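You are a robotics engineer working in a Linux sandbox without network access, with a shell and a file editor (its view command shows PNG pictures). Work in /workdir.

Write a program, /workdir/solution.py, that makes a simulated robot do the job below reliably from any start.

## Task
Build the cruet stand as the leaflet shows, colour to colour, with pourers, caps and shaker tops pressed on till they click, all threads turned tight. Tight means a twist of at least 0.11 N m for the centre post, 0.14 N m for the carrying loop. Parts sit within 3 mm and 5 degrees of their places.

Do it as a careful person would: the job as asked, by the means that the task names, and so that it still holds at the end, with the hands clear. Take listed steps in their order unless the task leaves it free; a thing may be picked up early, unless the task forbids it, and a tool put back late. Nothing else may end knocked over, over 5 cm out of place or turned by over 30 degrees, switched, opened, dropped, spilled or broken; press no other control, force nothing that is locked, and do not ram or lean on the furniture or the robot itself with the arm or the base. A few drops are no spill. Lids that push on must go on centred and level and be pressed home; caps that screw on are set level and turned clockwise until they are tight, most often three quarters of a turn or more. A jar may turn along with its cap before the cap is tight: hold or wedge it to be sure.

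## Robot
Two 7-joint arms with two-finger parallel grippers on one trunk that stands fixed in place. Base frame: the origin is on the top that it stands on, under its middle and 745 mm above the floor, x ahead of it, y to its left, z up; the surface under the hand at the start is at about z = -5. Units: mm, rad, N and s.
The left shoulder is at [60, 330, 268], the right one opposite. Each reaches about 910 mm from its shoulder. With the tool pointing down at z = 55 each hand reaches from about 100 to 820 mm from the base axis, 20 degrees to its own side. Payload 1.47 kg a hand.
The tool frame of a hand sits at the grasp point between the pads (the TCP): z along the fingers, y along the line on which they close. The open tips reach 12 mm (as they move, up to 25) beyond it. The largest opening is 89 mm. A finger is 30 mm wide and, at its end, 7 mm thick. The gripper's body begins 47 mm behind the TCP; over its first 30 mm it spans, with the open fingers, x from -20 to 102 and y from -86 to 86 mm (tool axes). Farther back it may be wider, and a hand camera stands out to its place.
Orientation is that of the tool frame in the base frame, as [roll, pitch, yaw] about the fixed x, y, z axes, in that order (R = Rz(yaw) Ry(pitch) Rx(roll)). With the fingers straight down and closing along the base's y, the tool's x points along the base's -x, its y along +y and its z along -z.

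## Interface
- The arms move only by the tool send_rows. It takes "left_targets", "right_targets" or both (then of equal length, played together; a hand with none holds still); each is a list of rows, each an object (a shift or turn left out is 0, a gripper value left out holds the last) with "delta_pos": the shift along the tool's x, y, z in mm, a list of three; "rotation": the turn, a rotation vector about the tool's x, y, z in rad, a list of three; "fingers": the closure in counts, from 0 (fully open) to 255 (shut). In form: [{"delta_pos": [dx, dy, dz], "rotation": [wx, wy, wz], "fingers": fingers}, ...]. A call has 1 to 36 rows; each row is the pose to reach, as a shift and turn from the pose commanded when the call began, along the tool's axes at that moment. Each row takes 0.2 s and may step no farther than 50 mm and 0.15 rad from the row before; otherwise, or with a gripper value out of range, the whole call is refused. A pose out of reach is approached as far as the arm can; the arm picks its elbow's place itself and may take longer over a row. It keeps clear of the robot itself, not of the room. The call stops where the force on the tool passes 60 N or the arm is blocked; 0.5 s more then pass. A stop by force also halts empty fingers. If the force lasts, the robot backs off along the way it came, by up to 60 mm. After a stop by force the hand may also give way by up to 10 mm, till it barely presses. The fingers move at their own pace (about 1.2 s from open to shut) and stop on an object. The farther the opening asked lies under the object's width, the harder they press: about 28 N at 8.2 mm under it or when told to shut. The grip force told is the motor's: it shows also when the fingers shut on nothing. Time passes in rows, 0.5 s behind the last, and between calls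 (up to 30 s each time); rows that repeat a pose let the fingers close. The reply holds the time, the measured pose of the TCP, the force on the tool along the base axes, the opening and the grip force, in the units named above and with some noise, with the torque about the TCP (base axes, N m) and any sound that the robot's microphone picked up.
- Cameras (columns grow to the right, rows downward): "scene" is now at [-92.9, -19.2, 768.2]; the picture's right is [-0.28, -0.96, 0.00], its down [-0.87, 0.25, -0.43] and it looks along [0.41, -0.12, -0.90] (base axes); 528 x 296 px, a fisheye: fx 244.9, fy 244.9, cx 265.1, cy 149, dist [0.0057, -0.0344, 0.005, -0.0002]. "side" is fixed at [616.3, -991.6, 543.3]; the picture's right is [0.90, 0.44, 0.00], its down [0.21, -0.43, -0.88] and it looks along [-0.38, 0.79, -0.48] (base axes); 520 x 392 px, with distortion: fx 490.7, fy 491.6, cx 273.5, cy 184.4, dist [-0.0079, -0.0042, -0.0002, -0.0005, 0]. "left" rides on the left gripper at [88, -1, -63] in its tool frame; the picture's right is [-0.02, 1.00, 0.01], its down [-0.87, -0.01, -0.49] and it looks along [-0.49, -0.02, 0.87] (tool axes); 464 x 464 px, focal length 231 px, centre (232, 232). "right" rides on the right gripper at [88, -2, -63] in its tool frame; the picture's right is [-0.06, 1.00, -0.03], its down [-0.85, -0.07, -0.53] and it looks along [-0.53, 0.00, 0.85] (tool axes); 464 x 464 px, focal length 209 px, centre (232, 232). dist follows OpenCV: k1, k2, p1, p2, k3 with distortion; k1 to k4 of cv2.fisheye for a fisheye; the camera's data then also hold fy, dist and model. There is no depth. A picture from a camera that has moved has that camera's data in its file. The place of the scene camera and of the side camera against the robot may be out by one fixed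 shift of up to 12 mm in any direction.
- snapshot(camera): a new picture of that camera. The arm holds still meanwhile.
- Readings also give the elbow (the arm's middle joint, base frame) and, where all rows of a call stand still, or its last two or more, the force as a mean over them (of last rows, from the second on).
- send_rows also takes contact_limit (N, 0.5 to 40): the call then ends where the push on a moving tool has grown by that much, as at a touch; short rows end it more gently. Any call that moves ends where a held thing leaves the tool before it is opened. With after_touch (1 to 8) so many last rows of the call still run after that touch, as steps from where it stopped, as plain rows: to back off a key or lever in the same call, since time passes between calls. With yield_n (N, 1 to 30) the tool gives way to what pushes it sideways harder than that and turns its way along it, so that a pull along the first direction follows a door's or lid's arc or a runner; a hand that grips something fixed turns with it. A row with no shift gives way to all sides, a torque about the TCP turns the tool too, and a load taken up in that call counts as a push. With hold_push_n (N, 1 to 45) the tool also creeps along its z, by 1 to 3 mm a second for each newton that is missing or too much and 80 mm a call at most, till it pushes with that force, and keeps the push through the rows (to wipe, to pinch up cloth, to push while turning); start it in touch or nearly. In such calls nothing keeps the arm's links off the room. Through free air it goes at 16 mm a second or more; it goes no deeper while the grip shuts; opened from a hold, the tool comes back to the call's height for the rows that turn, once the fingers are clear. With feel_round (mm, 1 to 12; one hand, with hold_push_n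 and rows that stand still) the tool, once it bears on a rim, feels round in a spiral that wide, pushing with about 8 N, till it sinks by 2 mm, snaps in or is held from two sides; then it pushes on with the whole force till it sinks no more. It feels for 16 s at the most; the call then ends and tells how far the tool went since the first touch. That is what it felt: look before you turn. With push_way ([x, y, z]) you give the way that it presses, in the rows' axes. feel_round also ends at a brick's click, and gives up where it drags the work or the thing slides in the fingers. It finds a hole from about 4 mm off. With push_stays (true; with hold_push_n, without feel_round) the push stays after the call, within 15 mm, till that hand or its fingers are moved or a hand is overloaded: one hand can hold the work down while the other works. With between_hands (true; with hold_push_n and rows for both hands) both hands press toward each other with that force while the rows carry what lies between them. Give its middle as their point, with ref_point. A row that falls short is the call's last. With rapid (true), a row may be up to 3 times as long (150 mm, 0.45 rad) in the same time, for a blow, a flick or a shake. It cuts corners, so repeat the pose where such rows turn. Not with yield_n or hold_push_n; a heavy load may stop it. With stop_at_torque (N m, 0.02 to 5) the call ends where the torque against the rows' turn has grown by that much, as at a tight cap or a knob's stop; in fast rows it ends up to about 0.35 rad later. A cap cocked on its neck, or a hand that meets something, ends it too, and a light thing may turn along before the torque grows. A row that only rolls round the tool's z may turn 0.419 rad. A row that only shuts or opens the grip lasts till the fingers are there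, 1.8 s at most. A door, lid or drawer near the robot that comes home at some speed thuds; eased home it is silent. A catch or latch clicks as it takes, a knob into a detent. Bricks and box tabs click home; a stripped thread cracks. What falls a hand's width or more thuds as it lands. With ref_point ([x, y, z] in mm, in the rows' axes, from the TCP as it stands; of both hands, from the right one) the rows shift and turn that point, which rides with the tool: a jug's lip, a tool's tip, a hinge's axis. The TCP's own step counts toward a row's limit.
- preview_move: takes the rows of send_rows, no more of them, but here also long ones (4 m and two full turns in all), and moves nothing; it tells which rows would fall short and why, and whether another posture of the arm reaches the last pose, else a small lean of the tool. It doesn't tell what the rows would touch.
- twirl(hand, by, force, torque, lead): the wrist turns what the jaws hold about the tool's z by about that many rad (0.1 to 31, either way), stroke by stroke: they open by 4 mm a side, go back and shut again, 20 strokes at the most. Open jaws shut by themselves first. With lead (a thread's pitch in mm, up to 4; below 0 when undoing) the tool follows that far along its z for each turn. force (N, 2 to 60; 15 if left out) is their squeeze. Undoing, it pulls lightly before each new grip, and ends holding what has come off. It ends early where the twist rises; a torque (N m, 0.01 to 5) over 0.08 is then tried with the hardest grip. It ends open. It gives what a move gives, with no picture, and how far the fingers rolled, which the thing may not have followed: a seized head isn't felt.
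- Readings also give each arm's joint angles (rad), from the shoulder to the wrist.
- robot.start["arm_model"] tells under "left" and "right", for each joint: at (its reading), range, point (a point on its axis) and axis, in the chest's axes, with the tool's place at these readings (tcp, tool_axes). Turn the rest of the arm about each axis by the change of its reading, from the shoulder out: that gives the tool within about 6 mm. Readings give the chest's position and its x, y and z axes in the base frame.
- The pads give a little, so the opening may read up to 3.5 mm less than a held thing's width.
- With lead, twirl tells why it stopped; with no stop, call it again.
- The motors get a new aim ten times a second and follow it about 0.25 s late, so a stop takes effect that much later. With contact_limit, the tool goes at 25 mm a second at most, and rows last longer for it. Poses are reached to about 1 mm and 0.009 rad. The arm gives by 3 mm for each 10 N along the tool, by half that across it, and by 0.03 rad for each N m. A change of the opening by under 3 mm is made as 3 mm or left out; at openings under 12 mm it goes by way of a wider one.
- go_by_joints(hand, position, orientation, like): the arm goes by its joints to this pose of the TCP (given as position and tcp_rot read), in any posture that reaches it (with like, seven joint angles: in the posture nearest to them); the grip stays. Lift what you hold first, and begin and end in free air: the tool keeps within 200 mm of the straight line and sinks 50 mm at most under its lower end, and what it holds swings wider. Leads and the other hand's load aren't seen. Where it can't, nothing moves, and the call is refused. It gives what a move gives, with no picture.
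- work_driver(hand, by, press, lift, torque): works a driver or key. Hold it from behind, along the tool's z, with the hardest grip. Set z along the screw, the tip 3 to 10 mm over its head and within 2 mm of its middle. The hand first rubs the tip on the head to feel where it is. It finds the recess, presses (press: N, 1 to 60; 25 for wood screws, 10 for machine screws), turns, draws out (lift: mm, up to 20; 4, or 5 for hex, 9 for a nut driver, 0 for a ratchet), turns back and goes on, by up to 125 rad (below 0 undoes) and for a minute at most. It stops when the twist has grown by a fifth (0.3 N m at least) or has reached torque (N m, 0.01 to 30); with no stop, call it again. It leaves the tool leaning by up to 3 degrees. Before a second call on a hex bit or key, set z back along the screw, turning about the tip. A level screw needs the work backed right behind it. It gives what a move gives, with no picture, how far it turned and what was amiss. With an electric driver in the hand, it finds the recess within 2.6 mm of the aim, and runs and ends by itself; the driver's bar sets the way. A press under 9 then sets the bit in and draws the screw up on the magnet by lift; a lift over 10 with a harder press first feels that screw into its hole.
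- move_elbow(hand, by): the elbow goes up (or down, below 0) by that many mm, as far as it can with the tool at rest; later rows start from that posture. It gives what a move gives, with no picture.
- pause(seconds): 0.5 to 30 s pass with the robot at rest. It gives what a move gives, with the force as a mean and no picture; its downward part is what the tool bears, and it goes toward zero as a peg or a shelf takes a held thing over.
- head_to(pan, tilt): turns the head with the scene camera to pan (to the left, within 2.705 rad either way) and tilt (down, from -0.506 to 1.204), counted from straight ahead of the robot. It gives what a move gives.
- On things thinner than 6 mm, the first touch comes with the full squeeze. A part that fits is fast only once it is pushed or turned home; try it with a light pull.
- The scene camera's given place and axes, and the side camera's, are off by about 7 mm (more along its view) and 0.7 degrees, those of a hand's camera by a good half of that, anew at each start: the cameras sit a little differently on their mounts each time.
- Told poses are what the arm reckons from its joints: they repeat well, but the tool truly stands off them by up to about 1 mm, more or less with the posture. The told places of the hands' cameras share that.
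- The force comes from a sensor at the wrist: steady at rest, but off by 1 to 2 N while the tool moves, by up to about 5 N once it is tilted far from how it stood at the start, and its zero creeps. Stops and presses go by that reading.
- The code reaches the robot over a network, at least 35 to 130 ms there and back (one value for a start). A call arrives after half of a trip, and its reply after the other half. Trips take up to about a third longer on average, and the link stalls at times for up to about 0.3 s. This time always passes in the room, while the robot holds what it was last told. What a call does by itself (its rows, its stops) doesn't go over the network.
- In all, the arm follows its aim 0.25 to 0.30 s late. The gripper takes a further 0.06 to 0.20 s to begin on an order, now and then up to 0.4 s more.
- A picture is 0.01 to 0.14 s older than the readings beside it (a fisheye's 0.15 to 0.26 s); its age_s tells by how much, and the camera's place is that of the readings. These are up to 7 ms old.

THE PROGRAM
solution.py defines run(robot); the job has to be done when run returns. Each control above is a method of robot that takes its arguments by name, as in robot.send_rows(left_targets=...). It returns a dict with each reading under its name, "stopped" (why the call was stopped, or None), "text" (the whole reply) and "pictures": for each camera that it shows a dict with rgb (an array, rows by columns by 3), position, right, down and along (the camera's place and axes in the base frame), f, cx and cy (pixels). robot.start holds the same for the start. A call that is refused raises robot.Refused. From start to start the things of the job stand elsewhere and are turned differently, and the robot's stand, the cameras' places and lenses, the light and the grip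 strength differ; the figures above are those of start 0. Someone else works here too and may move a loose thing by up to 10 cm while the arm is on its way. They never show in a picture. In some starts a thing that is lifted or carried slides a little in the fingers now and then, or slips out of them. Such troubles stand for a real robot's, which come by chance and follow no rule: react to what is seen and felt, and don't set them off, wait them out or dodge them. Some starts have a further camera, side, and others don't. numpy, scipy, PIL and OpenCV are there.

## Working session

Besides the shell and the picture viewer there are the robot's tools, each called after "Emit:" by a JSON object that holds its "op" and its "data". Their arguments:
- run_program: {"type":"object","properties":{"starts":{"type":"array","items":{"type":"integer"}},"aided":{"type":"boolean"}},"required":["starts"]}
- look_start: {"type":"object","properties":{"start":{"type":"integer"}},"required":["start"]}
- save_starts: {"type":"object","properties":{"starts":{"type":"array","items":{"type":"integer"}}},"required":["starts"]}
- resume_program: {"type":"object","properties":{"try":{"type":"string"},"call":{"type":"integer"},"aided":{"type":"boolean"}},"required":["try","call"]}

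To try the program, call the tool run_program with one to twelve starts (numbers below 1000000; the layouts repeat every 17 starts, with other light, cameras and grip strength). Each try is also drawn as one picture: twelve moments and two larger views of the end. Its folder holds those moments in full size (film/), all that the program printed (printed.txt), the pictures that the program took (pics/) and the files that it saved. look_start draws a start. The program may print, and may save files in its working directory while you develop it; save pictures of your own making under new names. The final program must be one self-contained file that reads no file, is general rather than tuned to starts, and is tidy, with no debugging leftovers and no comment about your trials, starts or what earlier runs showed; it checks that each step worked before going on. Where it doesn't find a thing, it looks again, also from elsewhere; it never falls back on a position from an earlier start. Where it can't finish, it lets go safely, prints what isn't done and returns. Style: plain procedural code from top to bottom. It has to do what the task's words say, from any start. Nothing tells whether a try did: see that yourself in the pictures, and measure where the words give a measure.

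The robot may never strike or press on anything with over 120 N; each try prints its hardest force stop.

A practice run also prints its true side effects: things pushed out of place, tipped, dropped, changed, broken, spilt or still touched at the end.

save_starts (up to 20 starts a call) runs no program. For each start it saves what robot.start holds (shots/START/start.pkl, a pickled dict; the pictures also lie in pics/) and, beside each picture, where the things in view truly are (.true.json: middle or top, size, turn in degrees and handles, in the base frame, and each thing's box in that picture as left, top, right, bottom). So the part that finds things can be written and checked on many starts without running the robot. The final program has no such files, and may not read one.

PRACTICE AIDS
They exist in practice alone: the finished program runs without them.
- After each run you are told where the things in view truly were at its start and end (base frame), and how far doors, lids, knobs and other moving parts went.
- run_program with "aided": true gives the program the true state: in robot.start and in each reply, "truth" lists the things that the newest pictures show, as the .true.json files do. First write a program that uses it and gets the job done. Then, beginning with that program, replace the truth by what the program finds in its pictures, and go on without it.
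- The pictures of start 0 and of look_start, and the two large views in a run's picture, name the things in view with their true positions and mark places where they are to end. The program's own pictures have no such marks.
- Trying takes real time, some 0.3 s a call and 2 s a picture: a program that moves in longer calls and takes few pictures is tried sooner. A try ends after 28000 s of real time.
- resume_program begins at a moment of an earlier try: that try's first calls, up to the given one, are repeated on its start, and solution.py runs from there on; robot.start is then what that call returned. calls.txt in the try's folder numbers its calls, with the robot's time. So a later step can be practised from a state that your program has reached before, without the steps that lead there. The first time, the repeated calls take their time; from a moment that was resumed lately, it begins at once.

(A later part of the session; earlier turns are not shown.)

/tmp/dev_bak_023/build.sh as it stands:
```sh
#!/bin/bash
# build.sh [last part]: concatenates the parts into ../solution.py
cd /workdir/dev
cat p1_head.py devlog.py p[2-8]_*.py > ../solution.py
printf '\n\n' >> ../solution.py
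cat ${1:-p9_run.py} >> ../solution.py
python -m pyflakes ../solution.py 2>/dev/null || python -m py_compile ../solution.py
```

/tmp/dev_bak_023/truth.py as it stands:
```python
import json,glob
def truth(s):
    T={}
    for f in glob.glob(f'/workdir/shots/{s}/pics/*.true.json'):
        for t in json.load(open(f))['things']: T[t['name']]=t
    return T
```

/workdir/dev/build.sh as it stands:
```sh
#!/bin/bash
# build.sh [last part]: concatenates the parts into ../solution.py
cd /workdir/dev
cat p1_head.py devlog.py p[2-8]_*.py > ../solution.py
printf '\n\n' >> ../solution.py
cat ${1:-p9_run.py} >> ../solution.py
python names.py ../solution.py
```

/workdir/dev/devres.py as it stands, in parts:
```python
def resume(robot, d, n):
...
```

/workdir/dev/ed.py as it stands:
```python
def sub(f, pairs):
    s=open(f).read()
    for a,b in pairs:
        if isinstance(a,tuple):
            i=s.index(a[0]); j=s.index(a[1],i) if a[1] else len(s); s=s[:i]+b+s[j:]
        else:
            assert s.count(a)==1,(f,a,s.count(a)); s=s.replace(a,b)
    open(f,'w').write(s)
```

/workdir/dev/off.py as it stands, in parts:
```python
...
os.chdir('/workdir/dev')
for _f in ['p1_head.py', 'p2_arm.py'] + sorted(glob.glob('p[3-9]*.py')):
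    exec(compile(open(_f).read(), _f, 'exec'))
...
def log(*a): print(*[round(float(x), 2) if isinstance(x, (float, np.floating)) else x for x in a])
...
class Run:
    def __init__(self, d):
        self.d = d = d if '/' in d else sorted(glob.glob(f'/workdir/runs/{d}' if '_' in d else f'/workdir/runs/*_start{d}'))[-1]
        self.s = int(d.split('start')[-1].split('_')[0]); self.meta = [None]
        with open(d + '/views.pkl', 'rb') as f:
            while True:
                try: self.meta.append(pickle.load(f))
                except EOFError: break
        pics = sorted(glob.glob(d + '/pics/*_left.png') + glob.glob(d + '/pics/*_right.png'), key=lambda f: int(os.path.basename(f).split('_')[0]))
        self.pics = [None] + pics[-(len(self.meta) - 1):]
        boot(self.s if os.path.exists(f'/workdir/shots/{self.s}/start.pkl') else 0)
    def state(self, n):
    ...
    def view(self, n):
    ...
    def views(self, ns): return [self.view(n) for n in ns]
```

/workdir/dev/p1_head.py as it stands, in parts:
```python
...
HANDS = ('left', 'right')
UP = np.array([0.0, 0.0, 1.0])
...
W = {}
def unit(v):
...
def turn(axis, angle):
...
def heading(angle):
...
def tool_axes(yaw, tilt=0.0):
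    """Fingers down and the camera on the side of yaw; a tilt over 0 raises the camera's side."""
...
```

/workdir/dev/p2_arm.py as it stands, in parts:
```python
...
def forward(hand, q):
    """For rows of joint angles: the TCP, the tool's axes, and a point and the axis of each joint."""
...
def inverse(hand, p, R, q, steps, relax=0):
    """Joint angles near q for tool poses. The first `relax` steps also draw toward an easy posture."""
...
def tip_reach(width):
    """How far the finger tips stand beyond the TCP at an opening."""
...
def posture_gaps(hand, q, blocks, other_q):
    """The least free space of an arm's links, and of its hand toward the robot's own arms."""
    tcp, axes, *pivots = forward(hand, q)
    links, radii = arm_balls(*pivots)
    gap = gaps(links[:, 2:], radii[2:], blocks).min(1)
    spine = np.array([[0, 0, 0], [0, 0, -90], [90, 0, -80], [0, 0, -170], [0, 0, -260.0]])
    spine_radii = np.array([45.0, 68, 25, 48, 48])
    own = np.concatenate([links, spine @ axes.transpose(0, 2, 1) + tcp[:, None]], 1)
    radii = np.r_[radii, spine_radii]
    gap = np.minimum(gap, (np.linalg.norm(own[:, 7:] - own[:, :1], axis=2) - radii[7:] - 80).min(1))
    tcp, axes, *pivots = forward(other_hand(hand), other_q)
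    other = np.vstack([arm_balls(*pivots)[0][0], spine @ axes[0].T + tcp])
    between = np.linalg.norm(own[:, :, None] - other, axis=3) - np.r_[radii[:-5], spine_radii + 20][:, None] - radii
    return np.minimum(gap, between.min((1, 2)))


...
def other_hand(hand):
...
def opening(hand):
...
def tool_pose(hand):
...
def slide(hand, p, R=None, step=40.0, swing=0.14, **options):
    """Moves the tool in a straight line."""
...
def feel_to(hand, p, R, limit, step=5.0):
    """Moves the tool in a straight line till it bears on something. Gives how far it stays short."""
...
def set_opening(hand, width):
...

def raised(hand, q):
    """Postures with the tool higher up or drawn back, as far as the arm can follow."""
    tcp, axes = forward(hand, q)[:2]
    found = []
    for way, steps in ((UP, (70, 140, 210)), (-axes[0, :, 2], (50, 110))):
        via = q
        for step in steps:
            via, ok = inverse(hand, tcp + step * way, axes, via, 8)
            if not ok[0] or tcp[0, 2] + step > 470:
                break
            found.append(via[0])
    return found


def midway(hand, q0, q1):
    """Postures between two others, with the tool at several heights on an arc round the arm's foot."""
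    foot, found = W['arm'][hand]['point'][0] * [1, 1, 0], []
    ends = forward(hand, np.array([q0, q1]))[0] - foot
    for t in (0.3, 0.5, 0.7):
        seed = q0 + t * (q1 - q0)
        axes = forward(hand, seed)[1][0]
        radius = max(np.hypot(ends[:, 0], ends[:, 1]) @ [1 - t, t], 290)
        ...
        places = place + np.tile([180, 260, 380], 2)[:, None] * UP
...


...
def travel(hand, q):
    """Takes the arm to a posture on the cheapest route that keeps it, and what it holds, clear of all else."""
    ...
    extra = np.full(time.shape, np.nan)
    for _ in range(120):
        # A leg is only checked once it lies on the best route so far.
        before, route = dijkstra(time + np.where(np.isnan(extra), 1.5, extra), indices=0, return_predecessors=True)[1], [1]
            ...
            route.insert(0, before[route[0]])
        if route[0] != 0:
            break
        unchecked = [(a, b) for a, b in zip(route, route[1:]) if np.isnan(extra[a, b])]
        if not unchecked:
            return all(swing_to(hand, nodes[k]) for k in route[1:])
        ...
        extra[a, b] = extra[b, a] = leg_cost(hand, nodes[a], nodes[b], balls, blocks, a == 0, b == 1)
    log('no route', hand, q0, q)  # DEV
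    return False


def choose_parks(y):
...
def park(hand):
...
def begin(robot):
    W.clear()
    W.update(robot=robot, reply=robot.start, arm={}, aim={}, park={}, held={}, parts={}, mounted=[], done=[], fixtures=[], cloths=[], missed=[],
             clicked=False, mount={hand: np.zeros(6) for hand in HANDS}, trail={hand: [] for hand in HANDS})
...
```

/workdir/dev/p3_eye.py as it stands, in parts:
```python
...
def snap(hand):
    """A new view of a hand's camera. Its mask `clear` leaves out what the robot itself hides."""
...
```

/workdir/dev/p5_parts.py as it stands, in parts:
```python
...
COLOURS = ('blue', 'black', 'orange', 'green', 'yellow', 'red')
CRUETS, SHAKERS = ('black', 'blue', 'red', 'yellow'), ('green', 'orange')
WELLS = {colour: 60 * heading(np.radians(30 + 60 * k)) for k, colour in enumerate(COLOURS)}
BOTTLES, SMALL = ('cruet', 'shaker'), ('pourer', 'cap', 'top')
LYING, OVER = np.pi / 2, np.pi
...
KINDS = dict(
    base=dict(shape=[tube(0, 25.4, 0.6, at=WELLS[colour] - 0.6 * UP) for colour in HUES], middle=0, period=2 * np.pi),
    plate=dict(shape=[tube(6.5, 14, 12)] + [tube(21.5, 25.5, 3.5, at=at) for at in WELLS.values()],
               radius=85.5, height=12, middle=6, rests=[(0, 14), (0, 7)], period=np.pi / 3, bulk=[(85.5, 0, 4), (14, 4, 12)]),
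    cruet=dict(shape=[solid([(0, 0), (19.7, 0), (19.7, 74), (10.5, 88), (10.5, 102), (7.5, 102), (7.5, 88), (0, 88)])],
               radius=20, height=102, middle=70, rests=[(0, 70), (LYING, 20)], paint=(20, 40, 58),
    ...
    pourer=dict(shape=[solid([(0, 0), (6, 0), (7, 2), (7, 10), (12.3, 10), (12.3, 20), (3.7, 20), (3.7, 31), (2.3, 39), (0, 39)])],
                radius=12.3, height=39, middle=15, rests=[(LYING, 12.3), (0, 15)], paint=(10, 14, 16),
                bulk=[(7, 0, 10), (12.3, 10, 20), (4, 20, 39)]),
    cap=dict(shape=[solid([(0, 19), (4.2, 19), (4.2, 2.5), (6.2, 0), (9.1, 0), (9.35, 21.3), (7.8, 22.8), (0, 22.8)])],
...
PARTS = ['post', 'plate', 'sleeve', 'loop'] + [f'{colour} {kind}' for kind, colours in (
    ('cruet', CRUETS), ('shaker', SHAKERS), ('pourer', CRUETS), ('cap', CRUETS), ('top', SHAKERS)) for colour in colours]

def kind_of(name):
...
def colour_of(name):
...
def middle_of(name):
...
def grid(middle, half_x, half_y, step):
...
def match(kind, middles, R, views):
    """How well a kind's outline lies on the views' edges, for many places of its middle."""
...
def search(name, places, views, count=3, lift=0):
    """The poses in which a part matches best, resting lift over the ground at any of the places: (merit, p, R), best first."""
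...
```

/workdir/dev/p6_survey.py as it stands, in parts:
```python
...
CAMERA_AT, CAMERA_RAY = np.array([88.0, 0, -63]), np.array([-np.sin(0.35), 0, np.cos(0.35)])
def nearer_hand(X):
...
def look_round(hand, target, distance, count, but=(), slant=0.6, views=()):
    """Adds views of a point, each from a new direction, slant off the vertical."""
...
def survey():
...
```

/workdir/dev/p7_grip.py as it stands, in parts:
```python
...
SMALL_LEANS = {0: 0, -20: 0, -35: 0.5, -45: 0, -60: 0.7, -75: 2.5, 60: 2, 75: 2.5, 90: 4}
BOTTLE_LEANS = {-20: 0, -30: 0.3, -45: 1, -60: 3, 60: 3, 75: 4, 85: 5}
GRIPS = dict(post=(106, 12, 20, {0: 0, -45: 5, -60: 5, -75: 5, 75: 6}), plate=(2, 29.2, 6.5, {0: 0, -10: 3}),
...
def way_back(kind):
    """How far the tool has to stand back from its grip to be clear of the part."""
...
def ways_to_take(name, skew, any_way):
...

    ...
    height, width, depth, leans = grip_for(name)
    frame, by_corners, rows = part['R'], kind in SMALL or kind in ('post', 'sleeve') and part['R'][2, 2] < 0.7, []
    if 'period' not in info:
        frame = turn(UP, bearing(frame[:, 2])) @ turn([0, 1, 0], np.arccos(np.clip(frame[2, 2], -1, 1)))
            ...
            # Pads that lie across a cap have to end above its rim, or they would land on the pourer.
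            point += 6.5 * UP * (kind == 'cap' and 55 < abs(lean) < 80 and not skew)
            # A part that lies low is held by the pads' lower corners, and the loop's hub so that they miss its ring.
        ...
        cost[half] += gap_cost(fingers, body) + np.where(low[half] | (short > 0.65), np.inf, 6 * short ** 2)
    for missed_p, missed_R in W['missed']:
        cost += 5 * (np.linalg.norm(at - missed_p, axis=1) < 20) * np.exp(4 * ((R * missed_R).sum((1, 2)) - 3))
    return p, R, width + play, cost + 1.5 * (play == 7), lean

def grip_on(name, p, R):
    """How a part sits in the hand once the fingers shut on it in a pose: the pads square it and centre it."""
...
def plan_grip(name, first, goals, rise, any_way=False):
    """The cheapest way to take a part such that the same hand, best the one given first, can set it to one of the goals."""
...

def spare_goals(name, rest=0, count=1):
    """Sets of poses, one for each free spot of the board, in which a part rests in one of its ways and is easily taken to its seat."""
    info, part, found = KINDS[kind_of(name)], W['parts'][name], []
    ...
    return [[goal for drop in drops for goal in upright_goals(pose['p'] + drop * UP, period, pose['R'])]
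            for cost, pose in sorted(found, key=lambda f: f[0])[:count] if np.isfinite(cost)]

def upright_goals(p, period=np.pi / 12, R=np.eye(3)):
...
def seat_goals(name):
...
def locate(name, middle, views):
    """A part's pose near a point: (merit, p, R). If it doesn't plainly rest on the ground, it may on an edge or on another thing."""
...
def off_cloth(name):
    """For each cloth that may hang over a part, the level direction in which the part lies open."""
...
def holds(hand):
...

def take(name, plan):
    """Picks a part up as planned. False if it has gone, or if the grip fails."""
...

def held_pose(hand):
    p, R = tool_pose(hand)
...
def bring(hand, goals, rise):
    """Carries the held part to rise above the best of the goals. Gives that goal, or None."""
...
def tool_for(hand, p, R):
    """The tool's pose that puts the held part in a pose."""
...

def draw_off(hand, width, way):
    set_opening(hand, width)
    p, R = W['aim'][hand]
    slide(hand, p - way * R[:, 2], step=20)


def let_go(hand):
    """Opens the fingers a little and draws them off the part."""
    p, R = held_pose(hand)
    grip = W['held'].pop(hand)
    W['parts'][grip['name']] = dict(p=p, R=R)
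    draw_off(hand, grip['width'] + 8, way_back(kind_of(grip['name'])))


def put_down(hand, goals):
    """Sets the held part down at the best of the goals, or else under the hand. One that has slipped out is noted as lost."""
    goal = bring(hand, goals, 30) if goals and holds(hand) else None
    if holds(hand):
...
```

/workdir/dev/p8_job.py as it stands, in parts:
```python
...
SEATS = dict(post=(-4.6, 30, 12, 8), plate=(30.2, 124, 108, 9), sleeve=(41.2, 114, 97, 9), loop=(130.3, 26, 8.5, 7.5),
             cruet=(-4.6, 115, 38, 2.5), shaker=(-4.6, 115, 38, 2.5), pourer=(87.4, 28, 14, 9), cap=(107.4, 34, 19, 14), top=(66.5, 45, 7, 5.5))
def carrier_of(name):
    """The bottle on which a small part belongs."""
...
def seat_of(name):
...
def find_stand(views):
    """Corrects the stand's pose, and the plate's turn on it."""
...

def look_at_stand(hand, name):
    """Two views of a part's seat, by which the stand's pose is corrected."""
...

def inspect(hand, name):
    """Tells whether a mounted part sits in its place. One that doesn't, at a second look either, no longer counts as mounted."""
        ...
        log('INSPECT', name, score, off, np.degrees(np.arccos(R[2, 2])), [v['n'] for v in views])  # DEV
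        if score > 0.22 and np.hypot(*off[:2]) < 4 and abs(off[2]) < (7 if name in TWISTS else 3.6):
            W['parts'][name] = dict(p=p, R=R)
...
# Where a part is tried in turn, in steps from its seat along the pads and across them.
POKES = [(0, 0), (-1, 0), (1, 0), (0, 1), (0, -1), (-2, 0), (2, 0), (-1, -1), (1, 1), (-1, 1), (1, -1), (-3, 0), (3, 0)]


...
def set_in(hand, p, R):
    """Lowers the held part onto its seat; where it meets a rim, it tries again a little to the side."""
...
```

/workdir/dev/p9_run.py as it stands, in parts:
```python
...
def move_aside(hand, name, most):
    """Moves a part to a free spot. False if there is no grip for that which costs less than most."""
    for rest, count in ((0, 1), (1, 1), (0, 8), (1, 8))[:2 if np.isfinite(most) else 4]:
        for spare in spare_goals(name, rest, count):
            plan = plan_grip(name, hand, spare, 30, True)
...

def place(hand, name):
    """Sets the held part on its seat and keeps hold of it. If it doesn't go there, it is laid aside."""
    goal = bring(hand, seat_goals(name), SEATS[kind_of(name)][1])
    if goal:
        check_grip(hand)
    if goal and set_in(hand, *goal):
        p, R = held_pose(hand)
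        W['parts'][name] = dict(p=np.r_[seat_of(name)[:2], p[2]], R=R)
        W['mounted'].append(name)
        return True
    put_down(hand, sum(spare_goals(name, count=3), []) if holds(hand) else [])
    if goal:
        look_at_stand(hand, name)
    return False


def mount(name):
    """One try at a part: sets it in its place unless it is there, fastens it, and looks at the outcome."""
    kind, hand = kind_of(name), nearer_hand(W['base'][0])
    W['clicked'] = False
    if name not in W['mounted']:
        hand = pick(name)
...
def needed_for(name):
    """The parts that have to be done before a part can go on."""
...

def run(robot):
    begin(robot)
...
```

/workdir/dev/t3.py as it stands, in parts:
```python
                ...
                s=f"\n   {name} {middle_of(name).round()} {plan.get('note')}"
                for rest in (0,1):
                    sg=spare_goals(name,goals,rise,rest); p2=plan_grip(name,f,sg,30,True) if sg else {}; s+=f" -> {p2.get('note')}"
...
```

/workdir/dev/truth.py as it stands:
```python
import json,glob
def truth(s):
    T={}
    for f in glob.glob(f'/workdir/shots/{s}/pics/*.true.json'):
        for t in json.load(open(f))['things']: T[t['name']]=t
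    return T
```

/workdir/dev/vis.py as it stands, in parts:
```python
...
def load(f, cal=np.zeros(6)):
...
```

```bash
cd /workdir/dev; cat > /tmp/e.py <<'EOF'
from ed import sub
sub('p2_arm.py',[
("np.r_[radii[:-5], spine_radii + 20][:, None]","np.r_[radii[:-5], spine_radii + [20, 20, 40, 20, 20]][:, None]"),
(('def raised(','def midway('),'''def raised(hand, q):
    """Postures with the tool higher up, drawn back, or nearer to the arm's foot, as far as the arm can follow."""
    tcp, axes = forward(hand, q)[:2]
    inward, found = unit((W['arm'][hand]['point'][0] - tcp[0]) * [1, 1, 0]), []
    for way, steps in ((UP, (70, 140, 210)), (-axes[0, :, 2], (50, 110)), (inward + UP, (100, 200))):
        via = q
        for step in steps:
            via, ok = inverse(hand, tcp + step * way, axes, via, 8)
            if not ok[0] or tcp[0, 2] + step > 470:
                break
            found.append(via[0])
    return found


'''),
("    for _ in range(120):\n        # A leg","    while True:\n        # A leg"),
("""        if route[0] != 0:
            break
""","""        if route[0] != 0:
            log('no route', hand, q0, q)  # DEV
            return False
"""),
("""b == 1)
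    log('no route', hand, q0, q)  # DEV
    return False
""","""b == 1)
"""),
])
sub('p5_parts.py',[
("rests=[(LYING, 12.3), (0, 15)], paint=(10, 14, 16),\n                bulk","rests=[(LYING, 12.3), (0, 15), (2.056, 13.2), (1.01, 13.1)],\n                paint=(10, 14, 16), bulk"),
("('black', 'blue', 'red', 'yellow'), ('green', 'orange')","('black', 'yellow', 'blue', 'red'), ('orange', 'green')"),
("('cruet', CRUETS), ('shaker', SHAKERS), ('pourer'","('shaker', SHAKERS), ('cruet', CRUETS), ('pourer'"),
])
sub('p7_grip.py',[
("BOTTLE_LEANS = {-20: 0, -30: 0.3, -45: 1, -60: 3, 60: 3,","BOTTLE_LEANS = {-20: 0, -30: 0.3, -45: 1, -60: 3, 45: 2, 60: 3,"),
("55 < abs(lean) < 80 and not skew","55 < abs(lean) < 95 and not skew"),
(('def draw_off(','def put_down('),'''def draw_off(hand, width, way):
    """Opens the fingers, lifts them off whatever they rest on, and draws them back."""
    set_opening(hand, width)
    p, R = W['aim'][hand]
    slide(hand, p + 3 * UP)
    slide(hand, p + 3 * UP - way * R[:, 2], step=20)


def let_go(hand):
    p, R = held_pose(hand)
    grip = W['held'].pop(hand)
    kind = kind_of(grip['name'])
    W['parts'][grip['name']] = dict(p=p, R=R)
    draw_off(hand, grip['width'] + (14 if kind == 'cap' else 8), way_back(kind))


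'''),
])
sub('p8_job.py',[
("(1, -1), (-3, 0), (3, 0)]","(1, -1),\n         (0, 2), (0, -2), (-3, 0), (3, 0)]"),
("def inspect(hand, name):",'''def leaning(bottle, height, lean):
    """The point at a height over the wells' rims on the axis of a bottle that leans in its ring."""
    pivot = np.r_[seat_of(bottle)[:2], W['base'][0][2] + 22]
    return pivot + (height - 22) * lean[:, 2] + 14 * np.hypot(*lean[:2, 2]) * UP


def lean_of(bottle, views):
    """The turn by which a bottle, with what it bears, leans in its ring; None unless the views plainly show one."""
    names = [name for name in W['mounted'] if colour_of(name) == colour_of(bottle)]
    leans = [np.eye(3)] + [turn(heading(way), tilt) for tilt in (0.12, 0.18, 0.24, 0.3, 0.36) for way in np.arange(0, 6.28, 0.065 / tilt)]
    shifts, scores = grid([0, 0, 0], 3, 3, 1.5).reshape(-1, 3), []
    for lean in leans:
        middles = [leaning(bottle, SEATS[kind_of(name)][0] + KINDS[kind_of(name)]['middle'], lean) for name in names]
        scores.append(np.mean([match(kind_of(name), middle + shifts, lean, views) for name, middle in zip(names, middles)], 0).max())
    log('lean', bottle, scores[0], max(scores[1:]), leans[1 + np.argmax(scores[1:])][:, 2])  # DEV
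    return leans[np.argmax(scores)] if max(scores) > max(scores[0] + 0.08, 0.3) else None


def inspect(hand, name):'''),
])
EOF
PYTHONPATH=. python /tmp/e.py
cat > l1.py <<'EOF'
from off import *
import re, off
for d in sorted(sum([glob.glob('/workdir/runs/%s*'%a) for a in sys.argv[1:]],[])):
    r=Run(d); out=[]
    off.log=lambda *a: out.append('%s %.2f/%.2f'%(name[:3]+name.split()[1][:2],a[2],a[3])+(' %s'%a[4] if a[3]>a[2] else ''))
    t0=time.time()
    for l in open(d+'/log.txt'):
        m=re.search(r'INSPECT (\w+ [a-z]+) .*\[(\d+), (\d+)\]',l)
        if not m: continue
        name=m[1]; n=int(m[3]); r.state(n); views=r.views([n-1,n]); lg=off.log; off.log=lambda *a:None; find_stand(views); off.log=lg
        lean_of(name if kind_of(name) in BOTTLES else carrier_of(name),views)
    print(d[-11:],int(time.time()-t0),' '.join(out),flush=True)
EOF
python l1.py 028_start53 025_start44 028_start55 028_start48
```

```text
025_start44 19 blacr 0.49/0.35 blucr 0.54/0.39 redcr 0.50/0.38 gresh 0.53/0.50 orash 0.57/0.54 blapo 0.45/0.26 blupo 0.46/0.25 redpo 0.47/0.30 blaca 0.17/0.25 [-0.02  0.18  0.98] blaca 0.13/0.28 [-0.01  0.12  0.99] blaca 0.14/0.32 [-0.02  0.18  0.98] blaca 0.29/0.20 blaca 0.32/0.20 blaca 0.37/0.20 blaca 0.41/0.21 bluca 0.49/0.21 redca 0.41/0.18 greto 0.44/0.34 orato 0.48/0.39
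028_start48 14 blacr 0.52/0.39 blucr 0.56/0.39 redcr 0.49/0.42 yelcr 0.49/0.44 gresh 0.58/0.52 orash 0.55/0.51 blapo 0.43/0.26 blupo 0.45/0.28 redpo 0.47/0.28 yelpo 0.43/0.23 blaca 0.48/0.19 bluca 0.48/0.24 redca 0.44/0.19 yelca 0.45/0.23 greto 0.50/0.44 orato 0.52/0.45
028_start53 14 blacr 0.51/0.37 blucr 0.51/0.41 redcr 0.53/0.37 yelcr 0.50/0.39 gresh 0.51/0.50 orash 0.53/0.54 [ 0.11 -0.06  0.99] blapo 0.44/0.30 blupo 0.48/0.26 redpo 0.47/0.26 yelpo 0.45/0.24 blaca 0.45/0.19 bluca 0.15/0.44 [0.15 0.32 0.94] redca 0.50/0.28 yelca 0.45/0.26 greto 0.44/0.36 orato 0.56/0.52
028_start55 15 blacr 0.48/0.39 blucr 0.49/0.35 redcr 0.49/0.40 yelcr 0.46/0.39 gresh 0.48/0.46 orash 0.55/0.51 blapo 0.44/0.28 blupo 0.45/0.28 redpo 0.45/0.29 yelpo 0.42/0.25 blaca 0.41/0.23 bluca 0.41/0.26 redca 0.42/0.23 yelca 0.40/0.20 greto 0.41/0.36 orato 0.48/0.43
```

```bash
cd /workdir/runs; for k in post plate sleeve loop cruet shaker pourer cap top; do echo "$k: H $(cat 02[5-8]*/log.txt | grep "in hand.*$k" | awk '{print $NF"("$(NF-1)")"}' | sort -n | head -6 | tr '\n' ' ') | S $(cat 02[5-8]*/log.txt | grep "still there.*$k" | awk '{print $NF}' | sort -n | head -7 | tr '\n' ' ') | M $(cat 02[5-8]*/log.txt | grep "measured.*$k" | sed 's/.* 0.0 \([0-9.-]*\) 0.0 .*/\1/' | sort -n | awk '$1>0.28' | head -8 | tr '\n' ' ') | I $(cat 02[7-8]*/log.txt | grep "INSPECT.*$k" | sed "s/.*$k \([0-9.-]*\) .*/\1/" | sort -n | head -5 | tr '\n' ' ')"; done; echo; cat 02[5-8]*/log.txt | grep "in hand" | awk '$(NF-1)>=3.5 {print $5,$6,$(NF-1),$NF}' | tr '\n' ';'
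```

```text
post: H -0.01(2.0) 0.38(1.5) 0.39(2.0) 0.4(1.5) 0.43(-1.0) 0.45(-2.0)  | S 0.41 0.42 0.46 0.46 0.46 0.48 0.48  | M 0.4 0.46 0.47 0.49 0.49 0.49 0.49 0.5  | I 0.4 0.4 0.42 0.43 0.43 
plate: H 0.37(0.5) 0.38(0.5) 0.4(1.5) 0.41(0.5) 0.41(1.5) 0.42(0.5)  | S 0.01 0.48 0.5 0.55 0.55 0.56 0.59  | M 0.62 0.62 0.63 0.64 0.65 0.65 0.65 0.66  | I 0.56 0.57 0.58 0.58 0.58 
sleeve: H 0.55(-0.5) 0.61(0.0) 0.64(0.0) 0.64(0.5) 0.65(0.5) 0.67(0.5)  | S 0.67 0.68 0.68 0.68 0.69 0.7 0.72  | M 0.69 0.7 0.75 0.75 0.77 0.78 0.79 0.79  | I 0.57 0.58 0.62 0.63 0.63 
loop: H 0.37(-1.5) 0.37(-1.5) 0.38(-3.5) 0.39(0.0) 0.41(-0.5) 0.43(-0.5)  | S 0.33 0.39 0.44 0.49 0.49 0.52 0.52  | M 0.46 0.46 0.5 0.5 0.5 0.51 0.52 0.52  | I 0.39 0.4 0.4 0.41 0.43 
cruet: H 0.33(0.5) 0.36(1.0) 0.38(0.0) 0.38(1.5) 0.39(-1.0) 0.39(-2.0)  | S 0.38 0.43 0.43 0.44 0.44 0.45 0.45  | M 0.45 0.46 0.46 0.48 0.48 0.48 0.48 0.48  | I 0.45 0.46 0.46 0.46 0.46 
shaker: H 0.41(0.0) 0.42(0.0) 0.43(-1.5) 0.43(-1.5) 0.44(-0.5) 0.44(-1.0)  | S -0.01 0.21 0.43 0.44 0.44 0.45 0.46  | M 0.47 0.47 0.47 0.47 0.49 0.49 0.5 0.51  | I 0.47 0.48 0.48 0.48 0.49 
pourer: H 0.17(3.5) 0.31(0.0) 0.35(-0.5) 0.41(-0.5) 0.42(-1.0) 0.42(-1.5)  | S 0.18 0.25 0.26 0.34 0.38 0.39 0.39  | M 0.34 0.4 0.42 0.42 0.44 0.45 0.46 0.46  | I 0.2 0.28 0.46 0.47 0.47 
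cap: H 0.34(-0.5) 0.39(-0.5) 0.45(3.5) 0.46(-1.0) 0.47(1.0) 0.47(2.0)  | S 0.47 0.49 0.52 0.55 0.57 0.57 0.6  | M 0.49 0.53 0.54 0.56 0.57 0.57 0.58 0.58  | I 0.27 0.54 0.55 0.55 0.56 
top: H 0.47(-0.5) 0.47(1.0) 0.48(-0.5) 0.49(-0.5) 0.49(0.0) 0.49(0.0)  | S 0.43 0.47 0.47 0.48 0.5 0.5 0.5  | M 0.6 0.62 0.63 0.65 0.66 0.67 0.68 0.68  | I 0.57 0.6 0.61 0.62 0.63 

black pourer 8.0 0.48;yellow cruet 4.0 0.47;yellow pourer 3.5 0.17;black cap 3.5 0.45;black cruet 4.0 0.46;red pourer 4.5 0.59;
```

```bash
cd /workdir/dev; cat ds.py; cat > d2.py <<'EOF'
from off import *
import re, off
# relocate all pourers with the present rests
for d in sorted(sum([glob.glob('/workdir/runs/%s*'%a) for a in sys.argv[1:]],[])):
    r=Run(d); off.log=lambda *a:None
    for l in open(d+'/log.txt'):
        m=re.search(r'measured (\w+ pourer) 0.0 (\S+) 0.0 \[(.*?)\] \[(.*?)\] \[(.*?)\] \[(.*?)\]',l)
        if not m: continue
        name=m[1]; p,a,dd=[np.array(m[i].split(),float) for i in (3,4,5)]; ns=[int(x) for x in m[6].split(',')]
        r.state(ns[-1]); views=r.views(ns); s,p2,R=locate(name,p+15*a-dd,views)
        t=[t for t in r.meta[ns[-1]]['truth'] or [] if t['name']==name]
        if abs(s-float(m[2]))>0.02 or R[:,2]@a<0.97: print(d[-11:],name,ns,m[2],a,'->',round(s,2),R[:,2],t and (t[0]['tilt'],np.array(t[0]['centre'])-p2-19.5*R[:,2]),flush=True)
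EOF
time python d2.py 028
```

```text
from off import *
import re
def measured(pattern, kinds=None):
    for d in sorted(glob.glob('/workdir/runs/%s_*'%pattern)):
        r=Run(d)
        for l in open(d+'/log.txt'):
            m=re.search(r'measured ([a-z ]+) ([\d.-]+) ([\d.-]+) ([\d.-]+) \[(.*?)\] \[(.*?)\] \[(.*?)\] \[(.*?)\]',l)
            if m and (kinds is None or kind_of(m[1]) in kinds):
                name=m[1]; p=np.array(m[5].split(),float); a=unit(np.array(m[6].split(),float)); ns=eval(m[8]+',')
                T={t['name']:t for n in ns for t in (r.meta[n]['truth'] or [])}
                t=T.get(TN.get(name,name.replace(' cap',' spout cap').replace(' top',' shaker top')))
                r.state(ns[-1]); R=turn(UP,bearing(a))@turn([0,1,0],np.arccos(a[2]))
                yield r,name,p,R,r.views(ns),t,float(m[3])
028_start48 black pourer [92, 93] 0.42 [-0.69 -0.7  -0.19] -> 0.55 [-0.76 -0.48 -0.44] (116, array([-0.27,  1.09,  0.67]))
028_start48 black pourer [95, 96] 0.23 [0.02 0.03 1.  ] -> 0.58 [-0.72 -0.48 -0.5 ] (116, array([-0.26,  0.66,  0.59]))
028_start48 black pourer [100, 101] 0.54 [-0.76 -0.49 -0.42] -> 0.58 [-0.75 -0.48 -0.46] (116, array([0.26, 0.67, 1.24]))
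028_start48 blue pourer [106, 107] 0.46 [-0.93  0.05 -0.35] -> 0.55 [-0.9   0.02 -0.44] (116, array([0.18, 0.33, 0.42]))
028_start50 black pourer [87, 88] 0.1 [-0.28  0.96  0.06] -> 0.2 [-0.49 -0.71 -0.5 ] []
028_start50 black pourer [100, 101, 102] 0.03 [0.06 0.06 1.  ] -> 0.1 [ 0.88 -0.19 -0.43] (90, array([ 0.62,  5.24, -2.1 ]))
028_start52 yellow pourer [148, 149] 0.34 [0.12 0.14 0.98] -> 0.64 [-0.75 -0.51 -0.43] []
028_start52 yellow pourer [156, 157] 0.17 [ 0.24 -0.1   0.97] -> 0.26 [-0.04 -0.89  0.45] []
028_start52 yellow pourer [194, 195] 0.18 [ 0.1  -0.03  0.99] -> 0.1 [ 0.42 -0.65  0.64] []
028_start52 yellow pourer [322, 323] 0.27 [-0.04 -0.02  1.  ] -> 0.25 [-0.03 -0.02  1.  ] []
real	0m58.328s
user	0m58.288s
sys	0m0.152s
```

```bash
cd /workdir/dev; cat > /tmp/e.py <<'EOF'
from ed import sub
sub('p7_grip.py',[
("""    frame, by_corners, rows = part['R'], kind in SMALL or kind in ('post', 'sleeve') and part['R'][2, 2] < 0.7, []
""","""    frame, by_corners = part['R'], kind in SMALL or kind in ('post', 'sleeve') and part['R'][2, 2] < 0.7
    rows = [(part['p'], tool_axes(0), np.inf, 0)]
"""),
('''def spare_goals(name, rest=0, count=1):
    """Sets of poses, one for each free spot of the board, in which a part rests in one of its ways and is easily taken to its seat."""''',
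'''def spare_goals(name, rest=0, count=1, most=np.inf):
    """Sets of poses, one for each free spot of the board, in which a part rests and can be taken to its seat for less than most."""'''),
("[:count] if np.isfinite(cost)]","[:count] if cost < most]"),
(('def take(','def held_pose('),'''def grasp(name, plan):
    """Shuts the fingers on a part as planned. False if it has gone, or if the grip fails."""
    hand, part, (above, _, at, _) = plan['hand'], W['parts'][name], plan['path']
    set_opening(hand, plan['width'])
    W['tried'].append((at, plan['R']))
    if not (park(other_hand(hand)) and travel(hand, plan['q'])):
        return False
    score = match(kind_of(name), grid(middle_of(name), 4, 4, 1).reshape(-1, 3), part['R'], [snap(hand)]).max()
    log('grip', name, plan['note'])  # DEV
    log('still there', name, score)  # DEV
    if score < 0.22 and not off_cloth(name):
        return False
    # The plate's rings are so thin that the tips go down till they touch what it rests on.
    deeper = max(at[2] - tip_reach(plan['width']) - part['p'][2] + 4, 0) if name == 'plate' else 0
    if feel_to(hand, at - deeper * UP, plan['R'], 5) < 3 + deeper:
        set_opening(hand, 0)
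        W['held'][hand] = grip_on(name, *tool_pose(hand))
        if plan['skew'] and 15 < opening(hand) < plan['width'] - 2:
            W['held'][hand]['width'] = opening(hand) + 1
        if holds(hand):
            return True
        del W['held'][hand]
    log('NOTE grip failed', opening(hand), np.linalg.norm(tool_pose(hand)[0] - at))  # DEV
    set_opening(hand, plan['width'] + 4)
    slide(hand, above + max(tool_pose(hand)[0][2] - at[2], 0) * UP, step=20)
    return False


def take(name, plan):
    """Picks a part up as planned. False unless it is then in the hand."""
    hand = plan['hand']
    if not grasp(name, plan):
        return False
    slide(hand, plan['path'][3], step=20)
    if not holds(hand):
        del W['held'][hand]
        draw_off(hand, plan['width'] + 6, way_back(kind_of(name)) - 20)
    return hand in W['held']


def check_grip(hand):
    """Looks whether the held part sits in the fingers as it was taken. A little slide downward is allowed for."""
    grip, view, (p, R) = W['held'][hand], snap(hand), tool_pose(hand)
    kind, taken = kind_of(grip['name']), grip.setdefault('taken', grip['p'])
    middle = taken + KINDS[kind]['middle'] * grip['R'][:, 2]
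    # How far off the part is hardly shows, so that is left free.
    down, ray = unit(-R[2] * [1, 0, 1]), unit(middle - CAMERA_AT)
    shifts = grid([4, 0, 0], 8, 8, 0.5).reshape(-1, 3)[:, :2]
    scores = match(kind, middle + shifts @ [down, ray], grip['R'], [dict(view, place=(view['place'] - p) @ R, axes=R.T @ view['axes'])])
    slid = shifts[np.argmax(scores - 0.002 * (shifts ** 2).sum(1)), 0]
    log('in hand', grip['name'], slid, scores.max())  # DEV
    grip['p'] = taken + slid * down * (slid > 2 and abs(down @ ray) < 0.92)
    return scores.max() > 0.23


'''),
("""    for missed_p, missed_R in W['missed']:
        cost += 5 * (np.linalg.norm(at - missed_p, axis=1) < 20) * np.exp(4 * ((R * missed_R).sum((1, 2)) - 3))""",
"""    for tried_p, tried_R in W['tried']:
        cost += 5 * (np.linalg.norm(at - tried_p, axis=1) < 20) * np.exp(4 * ((R * tried_R).sum((1, 2)) - 3))"""),
("def put_down(hand, goals):","def put_down(hand, goals, rise=30):"),
("bring(hand, goals, 30) if","bring(hand, goals, rise) if"),
])
sub('p2_arm.py',[("missed=[]","tried=[]")])
sub('p8_job.py',[
("max(scores[0] + 0.08, 0.3)","max(scores[0] + 0.07, 0.24)"),
(('def look_at_stand(','def leaning('),''),
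("    names = [name for name in W['mounted'] if colour_of(name) == colour_of(bottle)]\n    leans","    names = stack_of(bottle)\n    leans"),
("def leaning(",'''def stack_of(name):
    """The mounted parts of a part's colour, from the bottle up."""
    return [other for other in W['mounted'] if colour_of(other) == colour_of(name) and kind_of(other) in BOTTLES + SMALL]


def leaning('''),
("def inspect(hand, name):",'''def set_upright(hand, bottle, lean):
    """Takes a leaning bottle by its topmost part and turns it back."""
    upright = {name: W['parts'][name] for name in stack_of(bottle)}
    W['parts'].update({name: dict(p=leaning(bottle, SEATS[kind_of(name)][0], lean), R=lean) for name in upright})
    head = stack_of(bottle)[-1]
    goal = leaning(bottle, SEATS[kind_of(head)][0] + 1.5, np.eye(3))
    plan = plan_grip(head, hand, upright_goals(goal), 10)
    if np.isfinite(plan['cost']) and grasp(head, plan):
        hand = plan['hand']
        feel_to(hand, *tool_for(hand, goal, lean.T @ held_pose(hand)[1]), 6, 3.0)
        let_go(hand)
    W['parts'].update(upright)


def look_at_stand(hand, name):
    """Two views of a part's seat. They correct the stand's pose, and a bottle that leans there is set upright."""
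    kind, stack = kind_of(name), stack_of(name)
    for tries_left in (2, 1, 0):
        target = np.r_[seat_of(name)[:2], W['base'][0][2] + min(SEATS[kind][0] + KINDS[kind]['middle'], 90)]
        in_line = [other for other in W['mounted'] if np.linalg.norm((seat_of(other) - target)[:2]) < 10]
        views = look_round(hand, target, 170 if kind in SMALL else 200, 2, in_line)
        find_stand(views)
        lean = lean_of(stack[0], views) if stack and tries_left else None
        if lean is None:
            return views
        set_upright(hand, stack[0], lean)


def inspect(hand, name):'''),
("score > 0.22 and np.hypot(*off[:2]) < 4 and","score > 0.25 and np.hypot(*off[:2]) < 5 and"),
])
sub('p9_run.py',[
("spare_goals(name, rest, count):","spare_goals(name, rest, count, most):"),
(('def place(','def mount('),'''def place(hand, name):
    """Sets the held part on its seat and keeps hold of it. If it sits badly in the hand or doesn't go there, it is laid down."""
    if not check_grip(hand):
        put_down(hand, [])
        return False
    W['tried'].pop()
    goal = bring(hand, seat_goals(name), SEATS[kind_of(name)][1])
    if goal and check_grip(hand) and set_in(hand, *goal):
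        p, R = held_pose(hand)
        W['parts'][name] = dict(p=np.r_[seat_of(name)[:2], p[2]], R=R)
        W['mounted'].append(name)
        return True
    if goal:
        slide(hand, W['aim'][hand][0] + 35 * UP, step=15)
    put_down(hand, sum(spare_goals(name, count=3), []) if holds(hand) else [], 60)
    if goal:
        look_at_stand(hand, name)
    return False


'''),
(('def run(',None),'''def build():
    """Mounts all that is missing, step by step. A part that fails is tried again after the others of its step."""
    for kinds in (('post',), ('plate',), ('sleeve',), ('loop',), BOTTLES, ('pourer',), ('cap',), ('top',)):
        for name in 2 * [name for name in PARTS if kind_of(name) in kinds]:
            for _ in range(6):
                if name not in W['done'] and all(other in W['done'] for other in needed_for(name)):
                    log('==', name, _)  # DEV
                    mount(name)


def run(robot):
    begin(robot)
    try:
        if survey():
            build()
            log('== review')  # DEV
            for stack in (stack_of(colour) for colour in COLOURS):
                if stack:
                    inspect(nearer_hand(seat_of(stack[-1])), stack[-1])
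            build()
    except robot.Refused as refusal:
        print('The robot refused a move:', refusal)
    for hand in list(W['held']):
        put_down(hand, [])
    for hand in HANDS:
        park(hand)
    undone = [name for name in PARTS if name not in W['done']]
    print('Not done: ' + ', '.join(undone) if undone else 'The cruet stand is built.')
'''),
])
EOF
PYTHONPATH=. python /tmp/e.py; ./build.sh; cat devres.py; cat e16.py; grep -n "1067\.\|1064\.\|1063\." ../runs/028_start53/calls.txt | head
```

```text
unused: ['_copy']
def resume(robot, d, n):
    f = open(f'/workdir/runs/{d}/views.pkl', 'rb')
    for i in range(n): m = _pickle.load(f)
    class R0: start = _pickle.load(open('/workdir/shots/%s/start.pkl' % d.split('start')[1].split('_')[0], 'rb'))
    begin(R0); W.update(m['state']); W['robot'] = robot
    if 'left_position' in robot.start: W['reply'] = robot.start
def inhand(hand, extra=()):
    name = W['held'][hand]['name']; v = snap(hand); p, R = held_pose(hand); tp, tR = tool_pose(hand)
    for vs in [[v]] + ([[v] + list(extra)] if extra else []):
        p1, R1, sh = fit(KINDS[kind_of(name)]['shape'], p, R, vs, [2, 2, 2, .05, .05, .05])
        log('inhand', name, (p1 - p) @ tR, np.degrees(np.cross(R[:, 2], R1[:, 2]) @ tR), sh)
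def hz(hand): return held_pose(hand)[0] - W['base'][0]
def still(hand, n, **o): return take_reply(hand, W['robot'].send_rows(**{hand + '_targets': [dict(delta_pos=[0, 0, 0])] * n}, **o), None)
def release(hand, p, R, back=60):
    name = W['held'].pop(hand)['name']; W['parts'][name] = dict(p=p, R=R)
    set_opening(hand, GRIPS[kind_of(name)][1] + 9)
    tp, tR = W['aim'][hand]; slide(hand, tp - back * tR[:, 2], step=20)
def roll(hand, angle, step, lead=1.0, **o):
    n = int(np.ceil(abs(angle) / step)); rows = [dict(rotation=[0, 0, angle * (i + 1) / n], delta_pos=[0, 0, lead * angle * (i + 1) / n / 6.283]) for i in range(n)]
    q0 = joints(hand)[6]; r = take_reply(hand, W['robot'].send_rows(**{hand + '_targets': rows}, **o), None); log('rolled', joints(hand)[6] - q0, 'J7', joints(hand)[6]); return r
def put(name, z, rise, period=np.pi/12, at=np.zeros(3), limit=4):
    B, BR = W['base']; goals = upright_goals(B + BR @ at + z * UP, period, BR)
    hand = take(name, goals, rise)
    p, R = bring(hand, goals, rise)
    inhand(hand)
    move_held(hand, p - 4 * UP, R, step=3, contact_limit=limit); log('touch', held_pose(hand)[0] - p)
    snap(hand)
    return hand, p, R
def feel(hand, p, n=10, w=4):
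    still(hand, 3, hold_push_n=n, feel_round=w, push_way=(-W['aim'][hand][1][2]).tolist()); log('felt', held_pose(hand)[0] - p)
def check(hand, name, p, R):
    set_opening(hand, 89)
    vs = look_round(hand, middle_of(name), 170, 2, [name], 0.9)
    p1, R1, sh = fit(KINDS[kind_of(name)]['shape'], p, R, vs, [5, 5, 5, .1, .1, .1]); log('check', name, p1 - p, np.degrees(Rot.from_matrix(R1 @ R.T).as_rotvec()), sh, [v['n'] for v in vs])
    b = fit(RIMS, *W['base'], vs, [5, 5, 1, 1e-4, 1e-4, .3], 0.1); log('base', b[0] - W['base'][0], np.degrees(bearing(b[1][:, 0])), b[2])
def run(robot):
    begin(robot)
    hand='right'; set_opening(hand,0)
    for x,y in ((215,-745),(215,-690),(150,-660)):
        p=np.array([x,y,110.]); R=tool_axes(0)
        q=inverse(hand,p,R,EASY_POSTURE+[-1.2,0,0,0,0,0,0],30,relax=20)[0][0]
        swing_to(hand,q); feel_to(hand,p-110*UP,R,3); print(x,y,tool_pose(hand)[0][2]-tip_reach(0)); slide(hand,p,R)
598:598 1063.0 s go_by_joints
599:599 1064.8 s send_rows
600:600 1064.9 s snapshot
601:601 1067.1 s go_by_joints
602:602 1067.2 s snapshot
```

```bash
cd /workdir/dev; cat > /tmp/e.py <<'EOF'
from ed import sub
sub('p9_run.py',[("    W['tried'].pop()\n",""),("        W['mounted'].append(name)\n","        W['mounted'].append(name)\n        W['tried'].clear()\n")])
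sub('p7_grip.py',[("way_back(kind_of(name)) - 20)","way_back(kind_of(name)))")])
sub('t3.py',[(("                for rest in (0,1):","                s+='\\n'"),"""                got=[]; off.take=lambda n,p: got.append(p['note'])
                move_aside(f,name,plan['cost']-4); s+=f" -> {got}"
""")])
EOF
PYTHONPATH=. python /tmp/e.py
cat > e17.py <<'EOF'
def run(robot):
    resume(robot, '028_start53', 124)
    print(inspect('left', 'blue cap'))
    for colour in COLOURS:
        stack = stack_of(colour)
        print(inspect(nearer_hand(seat_of(stack[-1])), stack[-1]))
EOF
cat devres.py e17.py > /tmp/last.py; ./build.sh /tmp/last.py; ls ../runs | tail -40 | tr '\n' ' '; ls ../shots | tr '\n' ' '
```

```text
UNDEFINED move_held in put
unused: ['check_grip', 'put', 'check', 'hz', 'release', '_copy', 'survey', 'press_on', 'feel', 'roll', 'put_down', 'find_again', 'set_in', 'spare_goals', 'screw_on']
021_start25 021_start27 021_start28 021_start29 021_start33 022_start25 023_start35 023_start36 023_start38 023_start39 023_start40 023_start43 024_start35 025_start41 025_start42 025_start44 025_start45 025_start46 025_start47 026_start16 027_start48 027_start49 027_start50 027_start51 027_start54 027_start58 027_start62 027_start64 028_start48 028_start49 028_start50 028_start51 028_start52 028_start53 028_start54 028_start55 028_start56 028_start61 028_start62 028_start64 0 1 10 11 12 13 14 15 16 17 18 19 2 20 21 22 23 24 25 26 27 28 29 30 31 32 33 34 37 4 5 51 6 7 8 9 
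```

```bash
cd /workdir/dev; cat > devres.py <<'EOF'
def resume(robot, d, n):
    f = open(f'/workdir/runs/{d}/views.pkl', 'rb')
    for i in range(n): m = _pickle.load(f)
    class R0: start = _pickle.load(open('/workdir/shots/0/start.pkl', 'rb'))
    begin(R0); W.update(m['state']); W['robot'] = robot
    if 'left_position' in robot.start: W['reply'] = robot.start
EOF
(sed '/^def run(/,$d' p9_run.py; cat devres.py e17.py) > /tmp/last.py; ./build.sh /tmp/last.py
python - <<'EOF'
import pickle
a=pickle.load(open('/workdir/shots/0/start.pkl','rb')); b=pickle.load(open('/workdir/shots/19/start.pkl','rb'))
print(a['chest position'],b['chest position'],a['arm_model']['left']['point'][0],b['arm_model']['left']['point'][0])
EOF
(python t3.py 028_start51 028_start52 028_start53 028_start54 028_start55 028_start56 023_start40 025_start41 025_start42 > /tmp/t3a.txt 2>&1 &); (python t3.py 023_start43 028_start61 028_start62 025_start46 028_start64 028_start48 028_start49 028_start50 > /tmp/t3b.txt 2>&1 &)
```

```text
unused: ['survey', '_copy', 'build']
[0.0, 0.1, 268.1] [-0.1, -0.2, 268.1] [60.0, 330.0, 0.0] [60.0, 330.0, 0.0]
```

Emit:
{"op": "resume_program", "data": {"try": "028_start53", "call": 602, "aided": true}}

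```text
start 53: the program ran to its end; ended at 1136 s after 48 calls; force stops 0; side effects: none; picture: runs/029_start53/film.png
truly, at the start (base frame, mm): ring plate middle [539.0, 369.0, 18.0], turned -57.0 degrees; wooden sleeve middle [524.0, 188.0, 48.0], turned -24.0 degrees; soy cruet middle [477.0, -72.0, 55.0], turned -93.0 degrees; vinegar cruet middle [391.0, -158.0, 55.0], turned 145.0 degrees; chilli cruet middle [347.0, -254.0, 55.0], turned 11.0 degrees; sesame cruet middle [412.0, 512.0, 55.0], turned -6.0 degrees; pepper shaker middle [552.0, 497.0, 43.0], turned 133.0 degrees; spice shaker middle [508.0, -267.0, 43.0], turned -30.0 degrees; centre post middle [440.0, 283.0, 75.0], turned -24.0 degrees; carrying loop middle [518.0, 102.0, 13.0], turned -20.0 degrees; black pourer middle [198.0, -150.0, 16.0], turned -8.0 degrees; black spout cap middle [239.0, -14.0, 13.0], turned 30.0 degrees; blue pourer middle [200.0, 372.0, 8.0], turned 134.0 degrees; blue spout cap middle [127.0, -99.0, 5.0], turned 162.0 degrees; red pourer middle [259.0, -197.0, 17.0], turned -22.0 degrees; red spout cap middle [155.0, 450.0, 5.0], turned 163.0 degrees
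truly, at the end (base frame, mm): ring plate middle [358.0, 140.0, 56.0], turned -98.0 degrees; wooden sleeve middle [357.0, 140.0, 106.0], turned -76.0 degrees; soy cruet middle [366.0, 199.0, 67.0], turned -22.0 degrees; vinegar cruet middle [413.0, 164.0, 67.0], turned 129.0 degrees; chilli cruet middle [405.0, 104.0, 67.0], turned -101.0 degrees; sesame cruet middle [351.0, 81.0, 67.0], turned -132.0 degrees; pepper shaker middle [303.0, 117.0, 55.0], turned -59.0 degrees; spice shaker middle [310.0, 177.0, 55.0], turned 67.0 degrees; centre post middle [358.0, 140.0, 87.0], turned -30.0 degrees; carrying loop middle [358.0, 140.0, 179.0], turned -72.0 degrees; black pourer middle [366.0, 199.0, 126.0], turned 50.0 degrees; black spout cap middle [366.0, 199.0, 139.0], turned 38.0 degrees; blue pourer middle [413.0, 164.0, 126.0], turned 59.0 degrees; blue spout cap middle [413.0, 164.0, 139.0], turned 57.0 degrees; red pourer middle [405.0, 104.0, 126.0], turned -88.0 degrees; red spout cap middle [155.0, 450.0, 5.0], turned 163.0 degrees
True
True
True
True
True
True
True
```

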